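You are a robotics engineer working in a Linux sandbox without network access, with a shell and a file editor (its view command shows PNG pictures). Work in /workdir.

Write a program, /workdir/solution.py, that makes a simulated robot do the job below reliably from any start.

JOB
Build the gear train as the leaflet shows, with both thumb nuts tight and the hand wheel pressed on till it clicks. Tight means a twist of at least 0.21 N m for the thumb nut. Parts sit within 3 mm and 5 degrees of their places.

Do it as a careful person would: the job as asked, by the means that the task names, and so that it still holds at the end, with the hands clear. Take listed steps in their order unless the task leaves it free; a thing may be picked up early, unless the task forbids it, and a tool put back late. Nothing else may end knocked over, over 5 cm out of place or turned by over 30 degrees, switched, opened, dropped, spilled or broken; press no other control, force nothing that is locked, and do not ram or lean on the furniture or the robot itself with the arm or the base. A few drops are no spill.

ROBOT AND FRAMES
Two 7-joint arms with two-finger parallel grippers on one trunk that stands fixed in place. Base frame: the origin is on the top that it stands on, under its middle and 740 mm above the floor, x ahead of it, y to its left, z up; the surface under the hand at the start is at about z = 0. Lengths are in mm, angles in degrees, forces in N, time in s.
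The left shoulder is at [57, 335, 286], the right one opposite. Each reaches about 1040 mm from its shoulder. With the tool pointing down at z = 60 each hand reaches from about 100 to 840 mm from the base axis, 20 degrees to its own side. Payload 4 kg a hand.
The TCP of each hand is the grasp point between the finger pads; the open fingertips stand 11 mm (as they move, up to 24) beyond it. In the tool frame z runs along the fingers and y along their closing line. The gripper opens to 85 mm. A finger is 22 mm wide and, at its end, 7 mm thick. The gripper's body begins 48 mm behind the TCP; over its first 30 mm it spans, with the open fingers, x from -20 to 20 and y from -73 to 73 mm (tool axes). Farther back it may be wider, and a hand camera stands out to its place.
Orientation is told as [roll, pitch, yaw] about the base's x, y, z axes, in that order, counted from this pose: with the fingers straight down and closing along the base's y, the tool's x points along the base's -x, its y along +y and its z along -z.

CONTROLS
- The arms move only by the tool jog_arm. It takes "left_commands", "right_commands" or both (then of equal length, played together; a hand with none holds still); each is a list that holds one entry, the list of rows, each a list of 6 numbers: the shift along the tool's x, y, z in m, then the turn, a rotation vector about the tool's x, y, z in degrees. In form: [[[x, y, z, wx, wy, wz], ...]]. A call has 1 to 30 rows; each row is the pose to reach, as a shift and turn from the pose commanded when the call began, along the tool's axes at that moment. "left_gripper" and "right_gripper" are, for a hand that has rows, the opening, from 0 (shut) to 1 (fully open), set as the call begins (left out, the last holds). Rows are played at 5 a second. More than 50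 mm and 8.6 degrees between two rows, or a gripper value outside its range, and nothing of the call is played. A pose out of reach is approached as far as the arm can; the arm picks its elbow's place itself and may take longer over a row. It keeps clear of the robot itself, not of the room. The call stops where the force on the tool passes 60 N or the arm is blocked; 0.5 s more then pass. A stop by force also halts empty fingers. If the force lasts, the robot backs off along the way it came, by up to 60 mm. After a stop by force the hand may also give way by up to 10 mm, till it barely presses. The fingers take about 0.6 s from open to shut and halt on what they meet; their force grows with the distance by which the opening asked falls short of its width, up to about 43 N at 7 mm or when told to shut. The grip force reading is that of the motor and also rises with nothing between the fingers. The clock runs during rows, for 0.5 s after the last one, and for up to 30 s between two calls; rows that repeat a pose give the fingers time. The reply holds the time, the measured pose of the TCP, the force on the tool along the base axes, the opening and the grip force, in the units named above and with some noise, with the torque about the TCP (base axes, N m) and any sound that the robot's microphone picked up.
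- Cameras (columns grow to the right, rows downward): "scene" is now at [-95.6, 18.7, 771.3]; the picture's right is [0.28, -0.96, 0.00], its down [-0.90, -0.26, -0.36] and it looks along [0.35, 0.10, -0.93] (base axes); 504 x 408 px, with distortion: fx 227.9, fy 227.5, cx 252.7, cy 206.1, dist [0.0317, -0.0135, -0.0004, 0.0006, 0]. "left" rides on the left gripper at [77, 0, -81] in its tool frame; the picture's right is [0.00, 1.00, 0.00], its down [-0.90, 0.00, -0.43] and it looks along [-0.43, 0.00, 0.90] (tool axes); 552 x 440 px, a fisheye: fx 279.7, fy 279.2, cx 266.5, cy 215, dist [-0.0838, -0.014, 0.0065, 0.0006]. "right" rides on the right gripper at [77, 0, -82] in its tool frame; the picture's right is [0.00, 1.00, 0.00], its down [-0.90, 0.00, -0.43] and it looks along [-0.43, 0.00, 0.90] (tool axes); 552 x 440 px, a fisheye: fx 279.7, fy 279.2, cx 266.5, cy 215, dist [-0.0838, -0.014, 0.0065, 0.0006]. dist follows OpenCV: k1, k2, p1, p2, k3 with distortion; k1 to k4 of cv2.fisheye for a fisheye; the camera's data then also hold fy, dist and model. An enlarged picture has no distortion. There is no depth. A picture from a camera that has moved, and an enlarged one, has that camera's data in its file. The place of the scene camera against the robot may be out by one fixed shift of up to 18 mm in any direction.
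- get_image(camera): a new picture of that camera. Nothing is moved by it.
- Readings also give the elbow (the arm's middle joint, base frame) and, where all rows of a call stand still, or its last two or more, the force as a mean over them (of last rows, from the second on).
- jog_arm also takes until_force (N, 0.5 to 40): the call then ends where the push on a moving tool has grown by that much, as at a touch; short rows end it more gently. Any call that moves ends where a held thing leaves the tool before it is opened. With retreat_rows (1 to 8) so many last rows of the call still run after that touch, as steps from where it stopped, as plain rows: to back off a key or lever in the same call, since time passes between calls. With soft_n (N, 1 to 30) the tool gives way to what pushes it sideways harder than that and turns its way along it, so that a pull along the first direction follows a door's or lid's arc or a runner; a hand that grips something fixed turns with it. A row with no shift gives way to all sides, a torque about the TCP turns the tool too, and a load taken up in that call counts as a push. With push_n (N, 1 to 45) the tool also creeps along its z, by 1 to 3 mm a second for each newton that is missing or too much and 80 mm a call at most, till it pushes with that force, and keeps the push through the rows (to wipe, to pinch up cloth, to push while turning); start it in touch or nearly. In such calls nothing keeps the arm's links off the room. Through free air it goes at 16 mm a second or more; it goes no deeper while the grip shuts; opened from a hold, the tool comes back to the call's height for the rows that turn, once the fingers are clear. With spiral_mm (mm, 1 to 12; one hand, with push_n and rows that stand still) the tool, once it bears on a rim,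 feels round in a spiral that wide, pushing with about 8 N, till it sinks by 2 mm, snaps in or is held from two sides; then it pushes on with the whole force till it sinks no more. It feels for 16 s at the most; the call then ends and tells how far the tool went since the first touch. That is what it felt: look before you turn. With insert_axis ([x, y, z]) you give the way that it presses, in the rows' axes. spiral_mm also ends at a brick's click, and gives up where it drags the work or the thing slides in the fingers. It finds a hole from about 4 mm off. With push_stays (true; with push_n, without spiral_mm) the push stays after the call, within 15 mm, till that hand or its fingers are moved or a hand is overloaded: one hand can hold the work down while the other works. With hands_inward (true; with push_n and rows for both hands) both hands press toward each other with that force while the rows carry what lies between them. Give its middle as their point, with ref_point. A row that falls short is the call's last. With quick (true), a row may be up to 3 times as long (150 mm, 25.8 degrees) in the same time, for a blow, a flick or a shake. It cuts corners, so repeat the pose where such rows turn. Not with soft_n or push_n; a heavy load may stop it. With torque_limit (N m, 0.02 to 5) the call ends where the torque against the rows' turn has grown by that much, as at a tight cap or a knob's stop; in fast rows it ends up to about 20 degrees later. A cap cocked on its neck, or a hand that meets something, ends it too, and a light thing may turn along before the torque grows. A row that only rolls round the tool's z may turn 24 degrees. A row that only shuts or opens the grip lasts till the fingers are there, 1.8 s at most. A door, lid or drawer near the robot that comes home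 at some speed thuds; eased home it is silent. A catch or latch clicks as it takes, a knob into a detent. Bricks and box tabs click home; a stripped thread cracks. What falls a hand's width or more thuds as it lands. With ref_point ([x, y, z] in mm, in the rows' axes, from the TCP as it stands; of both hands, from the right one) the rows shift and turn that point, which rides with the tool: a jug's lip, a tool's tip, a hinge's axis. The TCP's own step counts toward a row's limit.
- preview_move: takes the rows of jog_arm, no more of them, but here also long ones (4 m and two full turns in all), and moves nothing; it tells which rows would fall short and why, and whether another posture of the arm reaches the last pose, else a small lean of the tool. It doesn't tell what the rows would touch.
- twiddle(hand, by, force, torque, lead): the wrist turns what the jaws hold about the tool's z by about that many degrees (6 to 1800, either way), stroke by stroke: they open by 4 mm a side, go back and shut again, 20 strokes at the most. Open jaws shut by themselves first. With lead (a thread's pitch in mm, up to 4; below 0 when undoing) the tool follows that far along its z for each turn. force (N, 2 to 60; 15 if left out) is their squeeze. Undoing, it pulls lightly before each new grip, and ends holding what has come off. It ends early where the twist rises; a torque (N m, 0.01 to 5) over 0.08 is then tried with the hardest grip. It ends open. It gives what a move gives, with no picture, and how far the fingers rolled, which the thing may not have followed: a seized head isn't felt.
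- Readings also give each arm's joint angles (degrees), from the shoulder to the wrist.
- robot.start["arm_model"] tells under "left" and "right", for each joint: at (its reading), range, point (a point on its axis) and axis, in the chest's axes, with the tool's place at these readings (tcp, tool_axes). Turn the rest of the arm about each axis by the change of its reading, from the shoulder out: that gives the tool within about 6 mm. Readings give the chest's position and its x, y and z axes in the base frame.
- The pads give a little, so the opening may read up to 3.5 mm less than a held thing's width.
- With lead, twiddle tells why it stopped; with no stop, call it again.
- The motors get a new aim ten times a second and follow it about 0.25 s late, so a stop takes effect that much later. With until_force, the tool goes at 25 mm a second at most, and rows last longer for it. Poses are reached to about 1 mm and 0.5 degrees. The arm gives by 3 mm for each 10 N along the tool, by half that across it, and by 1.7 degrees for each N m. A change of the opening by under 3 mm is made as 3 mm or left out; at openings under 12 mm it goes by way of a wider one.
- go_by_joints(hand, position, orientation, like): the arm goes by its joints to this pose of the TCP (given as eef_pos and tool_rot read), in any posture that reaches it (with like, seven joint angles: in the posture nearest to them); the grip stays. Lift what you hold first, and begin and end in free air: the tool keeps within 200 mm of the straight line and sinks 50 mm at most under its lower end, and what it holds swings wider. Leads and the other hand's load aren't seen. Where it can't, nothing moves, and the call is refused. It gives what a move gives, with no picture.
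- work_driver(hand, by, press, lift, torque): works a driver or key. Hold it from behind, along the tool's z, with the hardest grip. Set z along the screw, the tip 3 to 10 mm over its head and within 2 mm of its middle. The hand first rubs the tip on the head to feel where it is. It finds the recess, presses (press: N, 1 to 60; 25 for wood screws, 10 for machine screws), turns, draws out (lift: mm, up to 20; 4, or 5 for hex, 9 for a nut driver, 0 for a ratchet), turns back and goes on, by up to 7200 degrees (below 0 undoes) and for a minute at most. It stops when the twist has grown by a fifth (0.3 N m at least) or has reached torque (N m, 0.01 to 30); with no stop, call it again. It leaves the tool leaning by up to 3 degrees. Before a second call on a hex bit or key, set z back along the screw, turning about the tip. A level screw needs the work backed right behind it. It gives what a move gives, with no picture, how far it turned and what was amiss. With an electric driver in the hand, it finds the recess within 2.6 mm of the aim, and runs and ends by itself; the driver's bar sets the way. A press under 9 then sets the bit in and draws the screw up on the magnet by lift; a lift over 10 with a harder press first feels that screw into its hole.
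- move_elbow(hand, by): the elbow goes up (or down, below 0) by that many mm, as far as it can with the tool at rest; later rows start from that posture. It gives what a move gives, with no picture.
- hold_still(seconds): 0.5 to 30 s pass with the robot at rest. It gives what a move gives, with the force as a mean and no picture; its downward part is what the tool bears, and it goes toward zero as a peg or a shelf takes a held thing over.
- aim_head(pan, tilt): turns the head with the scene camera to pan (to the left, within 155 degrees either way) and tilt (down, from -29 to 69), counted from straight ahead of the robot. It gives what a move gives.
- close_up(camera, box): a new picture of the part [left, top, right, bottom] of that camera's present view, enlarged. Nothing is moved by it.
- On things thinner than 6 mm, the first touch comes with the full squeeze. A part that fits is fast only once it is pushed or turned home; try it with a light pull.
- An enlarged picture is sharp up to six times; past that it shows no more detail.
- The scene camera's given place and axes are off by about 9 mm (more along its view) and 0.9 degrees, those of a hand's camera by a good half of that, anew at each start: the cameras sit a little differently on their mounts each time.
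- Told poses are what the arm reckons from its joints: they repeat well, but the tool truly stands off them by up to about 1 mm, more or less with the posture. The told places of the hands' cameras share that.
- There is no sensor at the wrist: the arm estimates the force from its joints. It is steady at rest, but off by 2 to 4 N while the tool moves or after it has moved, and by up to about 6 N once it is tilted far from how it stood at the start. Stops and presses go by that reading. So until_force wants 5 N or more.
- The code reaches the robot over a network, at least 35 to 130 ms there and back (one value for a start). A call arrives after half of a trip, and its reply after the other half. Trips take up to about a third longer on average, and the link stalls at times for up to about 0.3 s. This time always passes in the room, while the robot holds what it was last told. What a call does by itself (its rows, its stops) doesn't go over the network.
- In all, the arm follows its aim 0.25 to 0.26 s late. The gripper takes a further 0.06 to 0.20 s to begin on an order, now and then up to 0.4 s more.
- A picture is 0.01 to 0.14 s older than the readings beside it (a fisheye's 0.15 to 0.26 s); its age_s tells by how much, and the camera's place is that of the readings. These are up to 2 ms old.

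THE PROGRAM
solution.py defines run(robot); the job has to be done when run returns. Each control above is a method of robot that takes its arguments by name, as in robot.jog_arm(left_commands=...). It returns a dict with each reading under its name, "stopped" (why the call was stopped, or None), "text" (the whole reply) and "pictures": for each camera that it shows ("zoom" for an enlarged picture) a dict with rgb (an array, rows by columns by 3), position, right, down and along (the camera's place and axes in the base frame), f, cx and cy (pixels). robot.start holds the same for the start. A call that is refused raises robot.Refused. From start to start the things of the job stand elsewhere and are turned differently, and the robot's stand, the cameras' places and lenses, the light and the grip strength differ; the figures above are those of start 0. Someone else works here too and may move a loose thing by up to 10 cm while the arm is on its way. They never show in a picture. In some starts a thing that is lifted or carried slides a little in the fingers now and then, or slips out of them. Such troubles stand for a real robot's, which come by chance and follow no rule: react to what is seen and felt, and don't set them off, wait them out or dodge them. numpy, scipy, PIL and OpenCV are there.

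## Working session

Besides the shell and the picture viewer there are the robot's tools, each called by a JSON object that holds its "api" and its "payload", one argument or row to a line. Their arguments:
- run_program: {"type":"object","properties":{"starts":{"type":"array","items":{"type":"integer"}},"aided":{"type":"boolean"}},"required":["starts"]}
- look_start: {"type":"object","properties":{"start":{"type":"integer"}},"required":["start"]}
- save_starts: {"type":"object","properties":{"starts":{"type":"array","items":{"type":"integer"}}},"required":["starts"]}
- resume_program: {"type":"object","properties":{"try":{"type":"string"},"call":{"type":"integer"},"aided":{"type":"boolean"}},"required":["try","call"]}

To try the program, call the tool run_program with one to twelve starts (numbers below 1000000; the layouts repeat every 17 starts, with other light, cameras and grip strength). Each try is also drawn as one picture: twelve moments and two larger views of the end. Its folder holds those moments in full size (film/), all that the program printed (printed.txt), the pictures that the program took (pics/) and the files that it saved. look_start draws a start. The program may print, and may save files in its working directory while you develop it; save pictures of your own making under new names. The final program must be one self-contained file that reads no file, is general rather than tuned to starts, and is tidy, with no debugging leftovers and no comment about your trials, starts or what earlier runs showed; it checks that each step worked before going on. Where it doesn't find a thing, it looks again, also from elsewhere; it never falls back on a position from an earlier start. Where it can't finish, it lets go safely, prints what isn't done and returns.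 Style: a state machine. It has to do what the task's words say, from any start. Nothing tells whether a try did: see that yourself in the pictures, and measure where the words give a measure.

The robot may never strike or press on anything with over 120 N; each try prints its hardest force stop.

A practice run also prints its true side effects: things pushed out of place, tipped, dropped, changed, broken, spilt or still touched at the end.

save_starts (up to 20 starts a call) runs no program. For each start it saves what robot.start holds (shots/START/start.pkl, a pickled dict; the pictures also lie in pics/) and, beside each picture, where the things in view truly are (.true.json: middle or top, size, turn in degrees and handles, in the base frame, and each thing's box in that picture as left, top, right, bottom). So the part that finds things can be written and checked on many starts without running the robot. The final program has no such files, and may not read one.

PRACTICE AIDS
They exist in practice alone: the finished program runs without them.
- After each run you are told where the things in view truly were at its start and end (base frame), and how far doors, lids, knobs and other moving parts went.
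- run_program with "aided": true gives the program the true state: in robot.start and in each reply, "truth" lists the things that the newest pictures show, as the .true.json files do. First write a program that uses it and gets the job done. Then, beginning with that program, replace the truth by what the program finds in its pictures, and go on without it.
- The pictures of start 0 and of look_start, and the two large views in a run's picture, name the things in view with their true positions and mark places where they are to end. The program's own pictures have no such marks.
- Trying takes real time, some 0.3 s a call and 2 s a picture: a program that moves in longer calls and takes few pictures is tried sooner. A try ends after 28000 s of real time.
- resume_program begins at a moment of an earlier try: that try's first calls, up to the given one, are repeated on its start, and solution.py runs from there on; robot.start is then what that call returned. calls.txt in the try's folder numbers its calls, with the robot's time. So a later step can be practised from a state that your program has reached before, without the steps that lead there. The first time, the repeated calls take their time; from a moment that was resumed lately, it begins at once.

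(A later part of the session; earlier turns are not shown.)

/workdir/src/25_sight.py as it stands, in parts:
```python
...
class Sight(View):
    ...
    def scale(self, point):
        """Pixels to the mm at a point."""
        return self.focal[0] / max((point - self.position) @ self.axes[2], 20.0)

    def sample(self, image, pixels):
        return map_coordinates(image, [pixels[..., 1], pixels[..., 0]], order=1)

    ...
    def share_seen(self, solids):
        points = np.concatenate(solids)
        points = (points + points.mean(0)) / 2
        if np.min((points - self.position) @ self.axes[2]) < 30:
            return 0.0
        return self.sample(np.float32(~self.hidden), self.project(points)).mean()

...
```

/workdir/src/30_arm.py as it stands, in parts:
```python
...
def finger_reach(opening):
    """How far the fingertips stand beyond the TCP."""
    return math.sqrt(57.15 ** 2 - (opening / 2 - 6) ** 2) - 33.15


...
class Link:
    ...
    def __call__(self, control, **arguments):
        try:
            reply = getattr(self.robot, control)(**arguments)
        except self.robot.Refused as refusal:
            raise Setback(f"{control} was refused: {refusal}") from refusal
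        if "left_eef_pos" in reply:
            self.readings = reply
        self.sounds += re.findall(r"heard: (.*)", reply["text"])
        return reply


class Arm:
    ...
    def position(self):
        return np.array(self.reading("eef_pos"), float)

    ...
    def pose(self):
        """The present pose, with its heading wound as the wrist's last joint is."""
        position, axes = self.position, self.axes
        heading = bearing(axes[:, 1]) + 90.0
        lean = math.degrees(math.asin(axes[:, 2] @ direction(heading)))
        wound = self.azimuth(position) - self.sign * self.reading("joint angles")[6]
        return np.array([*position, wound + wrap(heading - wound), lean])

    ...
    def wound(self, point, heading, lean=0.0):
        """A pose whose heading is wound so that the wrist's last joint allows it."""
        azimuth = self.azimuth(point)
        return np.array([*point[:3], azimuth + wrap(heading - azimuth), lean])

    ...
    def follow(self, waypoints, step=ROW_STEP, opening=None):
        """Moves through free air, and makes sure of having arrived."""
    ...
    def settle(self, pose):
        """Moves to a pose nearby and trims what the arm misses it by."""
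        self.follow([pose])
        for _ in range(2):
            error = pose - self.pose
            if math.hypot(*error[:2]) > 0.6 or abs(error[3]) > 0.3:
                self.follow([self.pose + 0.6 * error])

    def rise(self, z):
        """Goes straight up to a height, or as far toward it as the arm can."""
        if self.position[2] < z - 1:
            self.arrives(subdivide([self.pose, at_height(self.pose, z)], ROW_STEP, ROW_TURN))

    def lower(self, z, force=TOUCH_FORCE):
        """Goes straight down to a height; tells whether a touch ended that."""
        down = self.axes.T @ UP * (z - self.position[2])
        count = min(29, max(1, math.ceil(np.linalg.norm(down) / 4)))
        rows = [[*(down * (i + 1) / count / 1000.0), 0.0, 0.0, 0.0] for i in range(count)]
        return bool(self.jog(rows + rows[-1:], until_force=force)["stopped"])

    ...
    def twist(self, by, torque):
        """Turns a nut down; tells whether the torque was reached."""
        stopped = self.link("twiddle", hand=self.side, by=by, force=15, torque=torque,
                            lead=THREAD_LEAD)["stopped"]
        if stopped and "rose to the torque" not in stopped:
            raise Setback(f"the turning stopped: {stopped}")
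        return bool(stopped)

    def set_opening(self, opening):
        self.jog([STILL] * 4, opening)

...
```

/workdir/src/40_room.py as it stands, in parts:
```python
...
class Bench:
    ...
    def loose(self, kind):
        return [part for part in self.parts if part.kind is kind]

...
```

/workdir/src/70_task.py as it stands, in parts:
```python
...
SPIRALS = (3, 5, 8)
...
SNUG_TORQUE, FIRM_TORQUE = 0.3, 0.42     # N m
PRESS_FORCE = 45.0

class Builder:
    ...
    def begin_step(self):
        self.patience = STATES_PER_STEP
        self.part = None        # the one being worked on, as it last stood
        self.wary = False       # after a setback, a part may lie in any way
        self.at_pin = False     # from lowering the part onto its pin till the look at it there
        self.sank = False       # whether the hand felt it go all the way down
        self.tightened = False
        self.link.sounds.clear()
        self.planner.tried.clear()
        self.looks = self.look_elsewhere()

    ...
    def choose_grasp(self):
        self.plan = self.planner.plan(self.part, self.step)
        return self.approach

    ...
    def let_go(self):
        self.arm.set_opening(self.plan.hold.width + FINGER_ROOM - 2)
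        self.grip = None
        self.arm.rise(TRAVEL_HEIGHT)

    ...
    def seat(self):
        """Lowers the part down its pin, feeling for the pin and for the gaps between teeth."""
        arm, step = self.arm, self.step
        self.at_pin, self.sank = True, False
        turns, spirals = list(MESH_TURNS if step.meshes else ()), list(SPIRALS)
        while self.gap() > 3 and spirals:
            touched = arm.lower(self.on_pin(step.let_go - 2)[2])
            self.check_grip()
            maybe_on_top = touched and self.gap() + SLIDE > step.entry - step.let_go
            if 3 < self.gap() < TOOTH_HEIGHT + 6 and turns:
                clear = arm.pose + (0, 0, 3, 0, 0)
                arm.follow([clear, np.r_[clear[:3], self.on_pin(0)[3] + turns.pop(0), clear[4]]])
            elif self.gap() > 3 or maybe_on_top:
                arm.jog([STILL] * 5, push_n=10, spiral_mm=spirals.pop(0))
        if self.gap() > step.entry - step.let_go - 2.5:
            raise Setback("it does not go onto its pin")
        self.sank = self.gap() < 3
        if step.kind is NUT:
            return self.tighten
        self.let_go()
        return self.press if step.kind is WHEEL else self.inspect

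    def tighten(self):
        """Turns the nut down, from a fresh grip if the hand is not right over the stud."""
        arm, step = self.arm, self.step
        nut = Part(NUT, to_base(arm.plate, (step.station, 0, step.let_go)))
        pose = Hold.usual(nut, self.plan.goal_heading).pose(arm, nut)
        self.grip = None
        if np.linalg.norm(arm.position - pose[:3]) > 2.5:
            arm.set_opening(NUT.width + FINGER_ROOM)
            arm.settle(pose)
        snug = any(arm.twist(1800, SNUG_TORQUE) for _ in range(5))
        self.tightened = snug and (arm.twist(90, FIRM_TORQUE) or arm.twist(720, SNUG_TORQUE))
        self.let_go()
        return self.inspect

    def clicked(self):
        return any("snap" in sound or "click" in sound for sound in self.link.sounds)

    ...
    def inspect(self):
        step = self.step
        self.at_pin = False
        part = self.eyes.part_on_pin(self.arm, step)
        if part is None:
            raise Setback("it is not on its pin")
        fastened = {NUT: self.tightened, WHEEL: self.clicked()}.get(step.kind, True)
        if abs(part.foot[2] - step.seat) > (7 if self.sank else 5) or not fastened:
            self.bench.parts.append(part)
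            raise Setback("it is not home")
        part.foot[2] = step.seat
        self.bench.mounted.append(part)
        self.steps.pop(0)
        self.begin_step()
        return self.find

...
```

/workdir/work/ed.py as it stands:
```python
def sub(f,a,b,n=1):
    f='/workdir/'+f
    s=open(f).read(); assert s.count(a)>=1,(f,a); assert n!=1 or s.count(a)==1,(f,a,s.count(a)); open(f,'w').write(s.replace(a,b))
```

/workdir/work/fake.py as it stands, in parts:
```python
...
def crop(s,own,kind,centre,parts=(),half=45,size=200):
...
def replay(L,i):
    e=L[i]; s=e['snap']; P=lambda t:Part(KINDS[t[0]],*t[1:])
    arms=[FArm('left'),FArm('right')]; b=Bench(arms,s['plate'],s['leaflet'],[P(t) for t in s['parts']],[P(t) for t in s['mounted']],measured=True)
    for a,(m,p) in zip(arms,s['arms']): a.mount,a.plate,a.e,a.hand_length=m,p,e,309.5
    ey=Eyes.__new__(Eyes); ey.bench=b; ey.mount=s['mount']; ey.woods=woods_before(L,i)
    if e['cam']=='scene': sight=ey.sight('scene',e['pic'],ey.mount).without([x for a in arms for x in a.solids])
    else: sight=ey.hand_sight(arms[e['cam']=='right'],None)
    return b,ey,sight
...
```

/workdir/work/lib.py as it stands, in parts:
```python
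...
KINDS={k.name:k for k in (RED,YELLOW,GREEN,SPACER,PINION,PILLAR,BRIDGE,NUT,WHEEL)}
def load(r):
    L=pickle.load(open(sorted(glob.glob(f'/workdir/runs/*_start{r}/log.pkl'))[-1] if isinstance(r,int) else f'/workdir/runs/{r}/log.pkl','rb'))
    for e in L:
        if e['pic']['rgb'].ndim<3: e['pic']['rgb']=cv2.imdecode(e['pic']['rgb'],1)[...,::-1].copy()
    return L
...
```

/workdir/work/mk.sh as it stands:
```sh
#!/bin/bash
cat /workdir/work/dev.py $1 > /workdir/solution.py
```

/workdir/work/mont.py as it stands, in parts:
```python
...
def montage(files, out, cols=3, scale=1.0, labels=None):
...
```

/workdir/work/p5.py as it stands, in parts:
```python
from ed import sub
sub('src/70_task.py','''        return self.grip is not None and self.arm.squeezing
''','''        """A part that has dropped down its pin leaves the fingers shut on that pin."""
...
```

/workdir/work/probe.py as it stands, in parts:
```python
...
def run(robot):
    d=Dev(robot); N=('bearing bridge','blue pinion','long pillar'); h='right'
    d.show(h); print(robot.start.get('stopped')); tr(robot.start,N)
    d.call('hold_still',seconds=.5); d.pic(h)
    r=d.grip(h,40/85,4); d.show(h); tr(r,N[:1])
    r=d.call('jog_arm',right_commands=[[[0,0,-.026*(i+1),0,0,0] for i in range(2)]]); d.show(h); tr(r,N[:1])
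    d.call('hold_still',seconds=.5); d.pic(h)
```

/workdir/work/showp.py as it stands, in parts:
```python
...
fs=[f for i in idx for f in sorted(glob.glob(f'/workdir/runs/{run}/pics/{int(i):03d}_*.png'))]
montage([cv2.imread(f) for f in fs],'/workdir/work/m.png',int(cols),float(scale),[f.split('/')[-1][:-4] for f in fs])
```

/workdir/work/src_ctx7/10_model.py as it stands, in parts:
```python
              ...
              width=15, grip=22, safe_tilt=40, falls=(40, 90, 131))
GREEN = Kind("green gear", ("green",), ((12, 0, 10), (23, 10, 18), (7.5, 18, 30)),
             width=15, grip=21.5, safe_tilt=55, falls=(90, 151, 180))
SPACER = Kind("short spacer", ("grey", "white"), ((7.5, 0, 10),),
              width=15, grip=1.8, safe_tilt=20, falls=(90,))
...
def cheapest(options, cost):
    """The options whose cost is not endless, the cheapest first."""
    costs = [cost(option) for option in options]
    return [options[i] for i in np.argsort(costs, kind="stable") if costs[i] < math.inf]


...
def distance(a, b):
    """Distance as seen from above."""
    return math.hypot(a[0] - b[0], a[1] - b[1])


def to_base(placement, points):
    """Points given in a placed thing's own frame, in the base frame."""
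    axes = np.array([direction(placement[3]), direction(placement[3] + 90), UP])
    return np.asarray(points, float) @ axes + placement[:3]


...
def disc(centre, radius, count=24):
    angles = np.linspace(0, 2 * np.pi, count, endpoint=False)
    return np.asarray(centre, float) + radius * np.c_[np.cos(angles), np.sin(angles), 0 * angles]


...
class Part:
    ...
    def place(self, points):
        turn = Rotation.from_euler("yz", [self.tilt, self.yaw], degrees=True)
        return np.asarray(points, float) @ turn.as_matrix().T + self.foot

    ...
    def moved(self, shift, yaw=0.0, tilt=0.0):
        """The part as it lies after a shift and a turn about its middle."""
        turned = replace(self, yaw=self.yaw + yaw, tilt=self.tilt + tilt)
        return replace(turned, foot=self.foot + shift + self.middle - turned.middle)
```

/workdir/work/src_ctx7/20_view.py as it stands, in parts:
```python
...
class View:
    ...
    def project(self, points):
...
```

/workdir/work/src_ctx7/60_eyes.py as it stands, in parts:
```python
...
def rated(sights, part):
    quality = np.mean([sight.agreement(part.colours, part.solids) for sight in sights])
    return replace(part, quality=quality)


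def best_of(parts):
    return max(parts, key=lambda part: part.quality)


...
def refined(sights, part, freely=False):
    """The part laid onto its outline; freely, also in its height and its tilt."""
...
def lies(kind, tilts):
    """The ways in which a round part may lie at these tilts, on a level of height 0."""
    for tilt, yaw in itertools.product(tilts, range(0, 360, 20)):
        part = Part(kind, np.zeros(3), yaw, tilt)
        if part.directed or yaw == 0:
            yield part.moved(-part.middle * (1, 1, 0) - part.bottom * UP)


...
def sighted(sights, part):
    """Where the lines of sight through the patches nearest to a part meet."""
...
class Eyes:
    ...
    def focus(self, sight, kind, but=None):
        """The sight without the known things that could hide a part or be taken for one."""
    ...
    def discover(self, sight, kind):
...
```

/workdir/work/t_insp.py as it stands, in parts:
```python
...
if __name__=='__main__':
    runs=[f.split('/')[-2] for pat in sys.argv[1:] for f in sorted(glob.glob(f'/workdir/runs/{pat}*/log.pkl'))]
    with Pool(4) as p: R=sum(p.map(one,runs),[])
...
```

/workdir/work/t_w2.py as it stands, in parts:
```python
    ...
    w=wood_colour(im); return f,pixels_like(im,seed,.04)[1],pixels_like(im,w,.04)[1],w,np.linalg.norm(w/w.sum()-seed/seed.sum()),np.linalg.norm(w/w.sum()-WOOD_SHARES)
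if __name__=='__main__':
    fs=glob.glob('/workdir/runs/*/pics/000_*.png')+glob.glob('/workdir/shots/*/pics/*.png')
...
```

```bash
cd /workdir/work; cat > p6.py <<'E'
from ed import sub
f='src/70_task.py'
sub(f,'''        self.tightened = False
        self.link''','''        self.fastened = False   # whether a nut felt tight, the bridge level or the wheel clicked
        self.link''')
sub(f,'''        if step.kind is NUT:
            return self.tighten
        self.let_go()
        return self.press if step.kind is WHEEL else self.inspect
''','''        return {BRIDGE: self.bed, NUT: self.tighten, WHEEL: self.press}.get(step.kind, self.leave)

    def leave(self):
        self.let_go()
        return self.inspect

    def touch(self):
        """Lets go and sets the shut fingertips on the part; tells how high over its seat it is."""
        arm, step = self.arm, self.step
        top = step.seat + step.kind.height + finger_reach(0)
        self.let_go()
        arm.set_opening(0)
        arm.settle(arm.wound(to_base(arm.plate, (step.station, 0, TRAVEL_HEIGHT)), arm.pose[3]))
        arm.lower(top - 3)
        return arm.position[2] - top

    def draw_back(self):
        self.arm.jog([[0.0, 0.0, -0.008 * row, 0.0, 0.0, 0.0] for row in (1, 2, 3, 3)])
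        self.arm.rise(TRAVEL_HEIGHT + 10)
        self.arm.set_opening(self.step.kind.width + FINGER_ROOM)

    def bed(self):
        """Rubs the bridge down, since one end may have caught on its stud's shoulder."""
        self.arm.jog([STILL] * 5, push_n=SEATING_FORCE, spiral_mm=SPIRALS[self.wary])
        self.fastened = self.touch() < 2
        self.draw_back()
        return self.inspect
''')
sub(f,'push_n=10,','push_n=SEATING_FORCE,')
sub(f,'PRESS_FORCE = 45.0','SEATING_FORCE, PRESS_FORCE = 10.0, 45.0')
sub(f,'''        snug = any(arm.twist(1800, SNUG_TORQUE) for _ in range(5))
        self.tightened = snug and (arm.twist(90, FIRM_TORQUE) or arm.twist(720, SNUG_TORQUE))
        self.let_go()
        return self.inspect
''','''        self.sank = not arm.twist(720, SNUG_TORQUE)
        snug = not self.sank or any(arm.twist(1800, SNUG_TORQUE) for _ in range(4))
        self.fastened = snug and (arm.twist(90, FIRM_TORQUE) or arm.twist(720, SNUG_TORQUE))
        return self.leave
''')
sub(f,'''        arm, step = self.arm, self.step
        top = step.seat + WHEEL.height + finger_reach(0)
        arm.set_opening(0)
        arm.settle(arm.wound(to_base(arm.plate, (step.station, 0, top + 12)), arm.pose[3]))
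        arm.lower(top - 3)
        arm.jog([STILL] * 15, push_n=PRESS_FORCE)
        if not self.clicked():
            arm.jog([[0.0, 0.0, 0.001 * row, 0.0, 0.0, 0.0] for row in (1, 2, 3, 3, 3)])
        arm.jog([[0.0, 0.0, -0.008 * row, 0.0, 0.0, 0.0] for row in (1, 2, 3, 3)])
        arm.rise(TRAVEL_HEIGHT + 10)
        arm.set_opening(WHEEL.width + FINGER_ROOM)
''','''        self.touch()
        self.arm.jog([STILL] * 15, push_n=PRESS_FORCE)
        if not self.clicked():
            self.arm.jog([[0.0, 0.0, 0.001 * row, 0.0, 0.0, 0.0] for row in (1, 2, 3, 3, 3)])
        self.fastened = self.clicked()
        self.draw_back()
''')
sub(f,'''        fastened = {NUT: self.tightened, WHEEL: self.clicked()}.get(step.kind, True)
        if abs(part.foot[2] - step.seat) > (7 if self.sank else 5) or not fastened:''','''        loose = step.kind in (BRIDGE, NUT, WHEEL) and not self.fastened
        if loose or abs(part.foot[2] - step.seat) > (7 if self.sank else 5):''')
E
python3 p6.py; cat > t_c3.py <<'E'
from fake import *
ims=[];labs=[]
L=load('029_start184'); n=0
for i,e in enumerate(L):
    if e['step']==3 and e['cam']!='scene':
        T=[t for t in e['truth'] or [] if t['name']=='green gear']
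        if not T: continue
        b,ey,s=replay(L,i); c=np.array(T[0]['centre'],float)
        ims.append(crop(s,s,GREEN,c,[],32,250)); labs.append(f"{i} {e['state'][:4]} t{T[0]['tilt']}"); n+=1
        if n>=18: break
montage(ims,'/workdir/work/m.png',6,1,labs)
E
python3 t_c3.py
```

```text
(no output)
```

View /workdir/work/m.png

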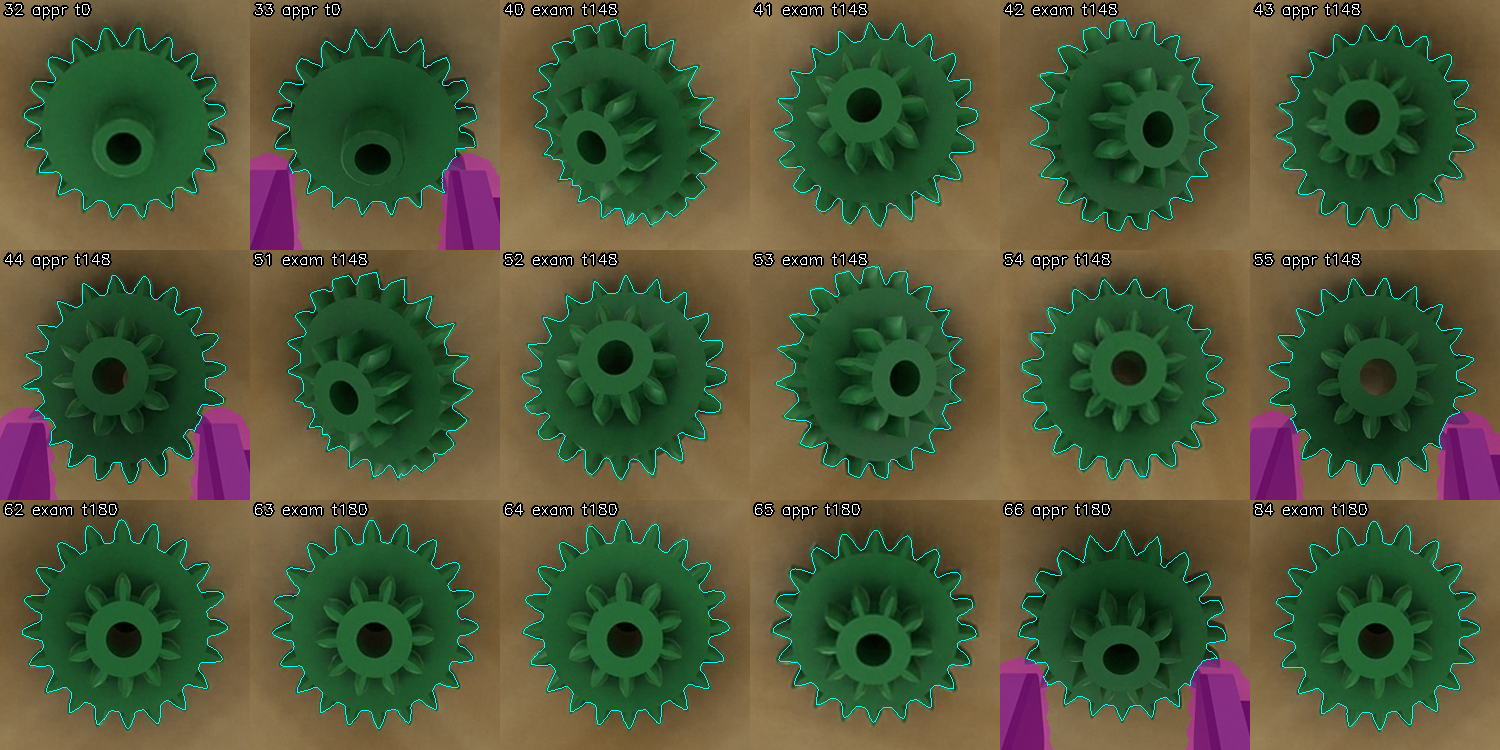

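```bash
cd /workdir/work; cat > t_g.py <<'E'
from fake import *
from multiprocessing import Pool
def rough(s,c):
    im=np.log(np.float32(s.rgb[...,1])+10); k=s.scale(c)
    d=np.abs(cv2.GaussianBlur(im,(0,0),.5*k)-cv2.GaussianBlur(im,(0,0),1.2*k))
    pts=np.concatenate([disc(c,r) for r in range(8,17)])
    v=s.sample(d,s.project(pts))
    return np.percentile(v,[40,50,60,70])*100
def one(r):
    L=load(r); out=[]
    if 'snap' not in L[0]: return []
    for i,e in enumerate(L):
        if e['step']==3 and e['cam']!='scene' and e['state'] in('approach','examine') and e['read'][e['cam']+'_eef_pos'][2]>110:
            T=[t for t in e['truth'] or [] if t['name']=='green gear']
            if not T: continue
            b,ey,s=replay(L,i); c=np.array(T[0]['centre'],float)
            if s.share_seen(Part(GREEN,c-15*UP).solids)>.9: out.append((r,i,T[0]['tilt'],round(s.scale(c),1),rough(s,c)))
    return out
if __name__=='__main__':
    runs=[f.split('/')[-2] for pat in sys.argv[1:] for f in sorted(glob.glob(f'/workdir/runs/{pat}*/log.pkl'))]
    with Pool(4) as p: R=sum(p.map(one,runs),[])
    U=np.array([x[4] for x in R if x[2]<5]); print(len(U),np.percentile(U,[0,50,90,100],axis=0))
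    for x in sorted([x for x in R if x[2]<5],key=lambda x:-x[4][1])[:3]: print(x)
    V=np.array([x[4] for x in R if x[2]==180]); print(len(V),np.percentile(V,[0,50,100],axis=0))
    for x in R:
        if 5<=x[2]<180: print(x)
E
time python3 t_g.py 02; cat > t_g2.py <<'E'
from fake import *
L=load('029_start184')
for g in ((40,41,42),(51,52,53),(62,63,64)):
    S=[replay(L,i)[2] for i in g]; b,ey,_=replay(L,g[0]); m=sighted(S,b.loose(GREEN)[0]); print(g,m)
    for t in (0,40,148,151,180):
        c=cheapest([l.moved(m*(1,1,0)) for l in lies(GREEN,(t,))],lambda p:-rated(S,p).quality)[:3]
        p=best_of(refined(S,x) for x in c); print('  ',t,round(p.yaw),round(p.quality,3),p.middle)
E
python3 t_g2.py
```

```text
71 [[0.   0.   0.   0.  ]
 [0.48 0.65 0.93 1.55]
 [0.67 0.92 1.19 2.01]
 [0.76 1.01 1.4  2.17]]
('022_start135', 62, 0, np.float64(2.2), array([0.67, 1.01, 1.24, 1.94]))
('022_start125', 68, 0, np.float64(2.1), array([0.76, 1.  , 1.24, 1.98]))
('022_start135', 73, 0, np.float64(2.2), array([0.7 , 0.99, 1.25, 1.99]))
20 [[2.81 3.88 5.57 7.3 ]
 [3.21 4.59 6.18 8.05]
 [3.83 5.16 6.75 8.77]]
('024_start137', 49, 29, np.float64(3.2), array([0.44, 0.67, 1.19, 2.91]))
('024_start137', 50, 29, np.float64(3.2), array([0.49, 0.6 , 0.75, 1.26]))
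('024_start137', 51, 29, np.float64(3.2), array([0.43, 0.57, 0.76, 1.3 ]))
('024_start137', 52, 29, np.float64(2.2), array([0.49, 0.65, 0.93, 1.53]))
('024_start137', 60, 23, np.float64(3.2), array([0.52, 0.68, 0.87, 1.28]))
('024_start137', 61, 23, np.float64(3.2), array([0.4 , 0.51, 0.65, 1.14]))
('024_start137', 62, 23, np.float64(3.2), array([0.4 , 0.49, 0.68, 1.14]))
('024_start137', 63, 23, np.float64(2.2), array([0.52, 0.7 , 1.04, 1.77]))
('029_start184', 40, 148, np.float64(3.0), array([1.77, 2.83, 3.74, 5.72]))
('029_start184', 41, 148, np.float64(3.0), array([2.59, 3.73, 5.07, 6.78]))
('029_start184', 42, 148, np.float64(3.0), array([2.53, 3.85, 5.48, 6.55]))
('029_start184', 43, 148, np.float64(2.1), array([4.23, 5.24, 6.61, 8.  ]))
('029_start184', 51, 148, np.float64(3.0), array([2.34, 3.33, 4.33, 6.37]))
('029_start184', 52, 148, np.float64(3.0), array([3.38, 4.45, 6.09, 7.57]))
('029_start184', 53, 148, np.float64(3.0), array([2.95, 3.93, 5.73, 6.82]))
('029_start184', 54, 148, np.float64(2.2), array([4.22, 5.26, 6.28, 8.04]))
(40, 41, 42) [457.97 355.74  14.23]
   0 0 0.9 [457.23 355.32  13.02]
   40 23 0.925 [458.13 355.97  17.69]
   148 206 0.924 [458.74 356.15  18.37]
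   151 202 0.921 [458.5  356.01  18.49]
   180 0 0.902 [457.28 355.33  16.98]
(51, 52, 53) [460.04 358.28  13.76]
   0 0 0.901 [459.33 358.    13.02]
   40 19 0.925 [460.19 358.39  17.69]
   148 201 0.924 [460.74 358.73  18.37]
   151 200 0.922 [460.64 358.61  18.49]
   180 0 0.902 [459.33 357.97  16.98]
(62, 63, 64) [456.15 354.04  14.21]
   0 0 0.914 [456.12 354.01  13.02]
   40 3 0.882 [456.91 353.99  17.69]
   148 198 0.903 [457.61 354.47  18.37]
   151 179 0.909 [457.5  354.04  18.49]
   180 0 0.916 [456.21 353.92  16.98]
real	0m28.695s
user	0m53.742s
sys	0m1.977s
```

```bash
cd /workdir/work; cat t_exam.py; cat > t_appr.py <<'E'
# replay approach pictures: position error and wrong tilt, per kind
from fake import *
from multiprocessing import Pool
def one(r):
    L=load(r); out=[]
    if 'snap' not in L[0]: return []
    for i,e in enumerate(L):
        if e['state']!='approach' or KINDS[e['kind']].name not in os.environ.get('K',e['kind']): continue
        b,ey,s=replay(L,i); k=KINDS[e['kind']]; was=Part(k,*e['snap']['part'][1:])
        T=[t for t in e['truth'] or [] if t['name']==k.name and distance(t['centre'],was.middle)<25]
        if not T: continue
        ey.follow(s,k); ey.discover(ey.focus(s,k),k)
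        c=[p for p in b.loose(k) if distance(p.middle,was.middle)<25]; t=T[0]
        out.append((r,i,k.name,t['tilt'],c and round(c[0].tilt),c and distance(c[0].place((0,0,k.height/2)),t['centre']),c and c[0].quality))
    return out
if __name__=='__main__':
    runs=[f.split('/')[-2] for pat in sys.argv[1:] for f in sorted(glob.glob(f'/workdir/runs/{pat}*/log.pkl'))]
    with Pool(4) as p: R=sum(p.map(one,runs),[])
    for k in KINDS:
        g=np.array([x[5:] for x in R if x[2]==k and x[4]!=[] and x[3]<5])
        if len(g): print(k,len(g),'err',np.percentile(g[:,0],[50,90,100]),'q',np.percentile(g[:,1],[0,10,50]))
    for x in R:
        if x[4]==[] or abs(x[3]-x[4])>12 and not(x[2] in('short spacer','long pillar') and abs(180-x[3]-x[4])<12) or x[5]>3: print(x)
E
K="red gear,yellow gear,green gear" python3 t_appr.py 02; python3 t_exam.py $(cd ../runs; ls -d 02[1-79]*/log.pkl | cut -d/ -f1) 2>&1 | grep gear > ex_before.txt; wc -l ex_before.txt
```

```text
from fake import *
import itertools as it
def groups(L):
    for st,g in it.groupby(range(len(L)),key=lambda i:(L[i]['state'],str(L[i]['snap']['part']))):
        if st[0]=='examine': yield list(g)
def run_one(L,g):
    b,ey,s=replay(L,g[0]); t=L[g[0]]['snap']['part']; part=[p for p in b.parts if p.kind.name==t[0] and distance(p.foot,t[1])<1][0]
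    sights=[replay(L,i)[2] for i in g]; owns=[ey.focus(s,part.kind,but=part) for s in sights]; old=list(b.parts); t0=time.time(); ey.examine(part,sights)
    new=[p for p in b.parts if p not in old]
    return part,new[0] if new else None,sights,owns,time.time()-t0
if __name__=='__main__':
  ims=[];labs=[]
  for r in sys.argv[1:]:
    L=load(int(r) if r.isdigit() else r); seen=set()
    for g in groups(L):
        t=L[g[0]]['snap']['part']; T=[x for i in g for x in L[i]['truth'] or [] if x['name']==t[0]]
        if not T: continue
        x=min(T,key=lambda x:distance(x['centre'],t[1]))
        if tuple(x['centre']) in seen: continue
        seen.add(tuple(x['centre']))
        part,p,sights,owns,dt=run_one(L,g)
        if p is None: print(r,g,t[0],'LOST',x['centre'],x['tilt']); bad=True
        else:
            e=p.place((0,0,p.kind.height/2))-x['centre']; tt=x['tilt'] if p.kind not in(PILLAR,SPACER) else min(x['tilt'],180-x['tilt']); pt=p.tilt if p.kind not in(PILLAR,SPACER) else min(p.tilt,180-p.tilt)
            bad=np.linalg.norm(e)>3 or abs(pt-tt)>6 or p.quality<.8
            print(r,g[0],len(g),t[0],f'tilt {p.tilt:.0f}/{x["tilt"]} q {p.quality:.2f} err',e.round(1),f'{dt:.1f}s','<<<'*int(bad))
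        if bad:
            for s,o in zip(sights[:3],owns): ims.append(crop(s,o,part.kind,np.array(x['centre']),[(p or part,(0,255,0) if p else (0,0,255))],45,260)); labs.append(f'{r} {g[0]}')
  if ims: montage(ims[:36],'/workdir/work/m.png',6,1,labs)
red gear 129 err [0.72 1.28 1.67] q [0.9  0.92 0.93]
yellow gear 115 err [0.78 1.54 4.93] q [0.83 0.92 0.93]
green gear 96 err [0.8  1.51 1.95] q [0.91 0.92 0.92]
('022_start131', 32, 'red gear', 14, 0, 3.961232942145864, np.float64(0.9240202988440936))
('022_start131', 33, 'red gear', 14, 0, 3.1989077596249, np.float64(0.9013878743608473))
('023_start143', 37, 'red gear', 120, [], [], [])
('024_start137', 52, 'green gear', 29, 0, 3.0030571955575507, np.float64(0.9116680861418665))
('024_start137', 53, 'green gear', 29, 0, 3.6440771102075966, np.float64(0.9005576643704016))
('024_start137', 63, 'green gear', 23, 0, 1.3705873707272713, np.float64(0.8771772540983607))
('024_start137', 64, 'green gear', 23, 0, 2.0669016161155627, np.float64(0.8605676358412997))
('024_start138', 33, 'red gear', 120, [], [], [])
('026_start158', 24, 'yellow gear', 0, 131, 4.402693536236717, np.float64(0.826304347826087))
('026_start158', 25, 'yellow gear', 0, 131, 4.926262615913258, np.float64(0.8375815056312982))
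('029_start184', 43, 'green gear', 148, 0, 1.6649381846627012, np.float64(0.9061568373298768))
('029_start184', 44, 'green gear', 148, 0, 2.407852204548607, np.float64(0.8837597861371014))
('029_start184', 54, 'green gear', 148, 0, 2.6061474388575956, np.float64(0.9054019457245264))
('029_start184', 55, 'green gear', 148, 0, 2.798849076066546, np.float64(0.8966442953020134))
('029_start184', 65, 'green gear', 180, 0, 0.7250872428547167, np.float64(0.9165788086452293))
('029_start184', 66, 'green gear', 180, 0, 1.1443254090405475, np.float64(0.9204096927304521))
('029_start184', 87, 'green gear', 180, 0, 0.9442555369987597, np.float64(0.9141335411795272))
('029_start184', 88, 'green gear', 180, 0, 1.522574502636355, np.float64(0.9185578785320554))
('029_start184', 98, 'green gear', 180, 0, 0.9922427290894416, np.float64(0.9123906515210863))
('029_start184', 99, 'green gear', 180, 0, 1.1358926395083897, np.float64(0.9113754646840149))
('029_start184', 109, 'green gear', 180, 0, 0.39881005196121333, np.float64(0.916350307631889))
('029_start184', 110, 'green gear', 180, 0, 1.0187270143244744, np.float64(0.9177338183267726))
('029_start184', 131, 'green gear', 180, 0, 0.36425944788240205, np.float64(0.9147952443857331))
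('029_start184', 132, 'green gear', 180, 0, 0.5081085512397072, np.float64(0.9202873420857072))
35 ex_before.txt
```

```bash
cd /workdir; ls; cat mk.sh; wc -l src/*; cat dev/states.py
```

```text
dev
mk.sh
pics
runs
shots
solution.py
src
start0
work
#!/bin/bash
# mk.sh aid | log | final
cd /workdir
case $1 in
 aid) cat src/[1-5]*.py src/7*.py dev/aid.py dev/states.py dev/log.py > solution.py;;
 log) cat src/*.py dev/states.py dev/log.py $2 > solution.py;;
 final) cat src/*.py > solution.py;;
esac
python3 -m pyflakes solution.py 2>/dev/null | head; python3 -c "import ast;ast.parse(open('/workdir/solution.py').read())"; wc -l solution.py
  265 src/10_model.py
   47 src/20_view.py
  233 src/25_sight.py
  240 src/30_arm.py
  212 src/40_room.py
  298 src/50_plan.py
  321 src/60_eyes.py
  376 src/70_task.py
 1992 total
STATES='survey calibrate take_stock find search examine choose_grasp approach grasp carry set_down align seat tighten press inspect recover put_aside finish'.split()
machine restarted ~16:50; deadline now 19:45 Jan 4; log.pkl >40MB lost
dev/fault.py (./mk.sh log dev/fault.py): drops parts on purpose; work/fake.replay(L,i) -> bench,eyes,sight
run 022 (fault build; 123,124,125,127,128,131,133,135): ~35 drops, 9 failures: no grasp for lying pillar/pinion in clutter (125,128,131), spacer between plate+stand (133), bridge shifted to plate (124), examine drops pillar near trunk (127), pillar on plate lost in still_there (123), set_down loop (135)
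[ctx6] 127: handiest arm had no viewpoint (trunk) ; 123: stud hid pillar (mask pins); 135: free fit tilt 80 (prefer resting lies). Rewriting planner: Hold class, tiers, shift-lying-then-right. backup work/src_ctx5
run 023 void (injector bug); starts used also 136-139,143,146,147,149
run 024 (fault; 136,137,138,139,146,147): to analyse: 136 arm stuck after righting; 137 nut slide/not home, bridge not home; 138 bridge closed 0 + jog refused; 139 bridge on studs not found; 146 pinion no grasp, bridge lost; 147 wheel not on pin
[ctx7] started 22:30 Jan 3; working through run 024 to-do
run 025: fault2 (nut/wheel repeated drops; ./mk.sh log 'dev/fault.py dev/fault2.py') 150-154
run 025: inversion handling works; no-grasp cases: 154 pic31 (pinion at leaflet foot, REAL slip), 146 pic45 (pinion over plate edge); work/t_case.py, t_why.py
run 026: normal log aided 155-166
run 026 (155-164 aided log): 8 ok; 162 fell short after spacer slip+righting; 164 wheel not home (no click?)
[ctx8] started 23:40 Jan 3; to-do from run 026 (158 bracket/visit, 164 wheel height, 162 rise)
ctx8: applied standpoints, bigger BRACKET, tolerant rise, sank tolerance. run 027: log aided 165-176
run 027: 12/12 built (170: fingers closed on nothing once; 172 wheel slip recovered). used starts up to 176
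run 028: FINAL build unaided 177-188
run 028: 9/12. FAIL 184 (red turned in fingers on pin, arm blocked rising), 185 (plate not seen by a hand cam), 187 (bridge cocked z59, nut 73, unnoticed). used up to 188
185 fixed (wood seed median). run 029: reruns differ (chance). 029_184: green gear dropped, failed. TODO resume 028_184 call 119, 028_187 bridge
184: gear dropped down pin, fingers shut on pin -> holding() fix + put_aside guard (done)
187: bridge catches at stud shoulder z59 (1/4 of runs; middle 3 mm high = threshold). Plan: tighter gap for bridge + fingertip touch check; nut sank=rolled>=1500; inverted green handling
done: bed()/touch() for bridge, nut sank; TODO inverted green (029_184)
```

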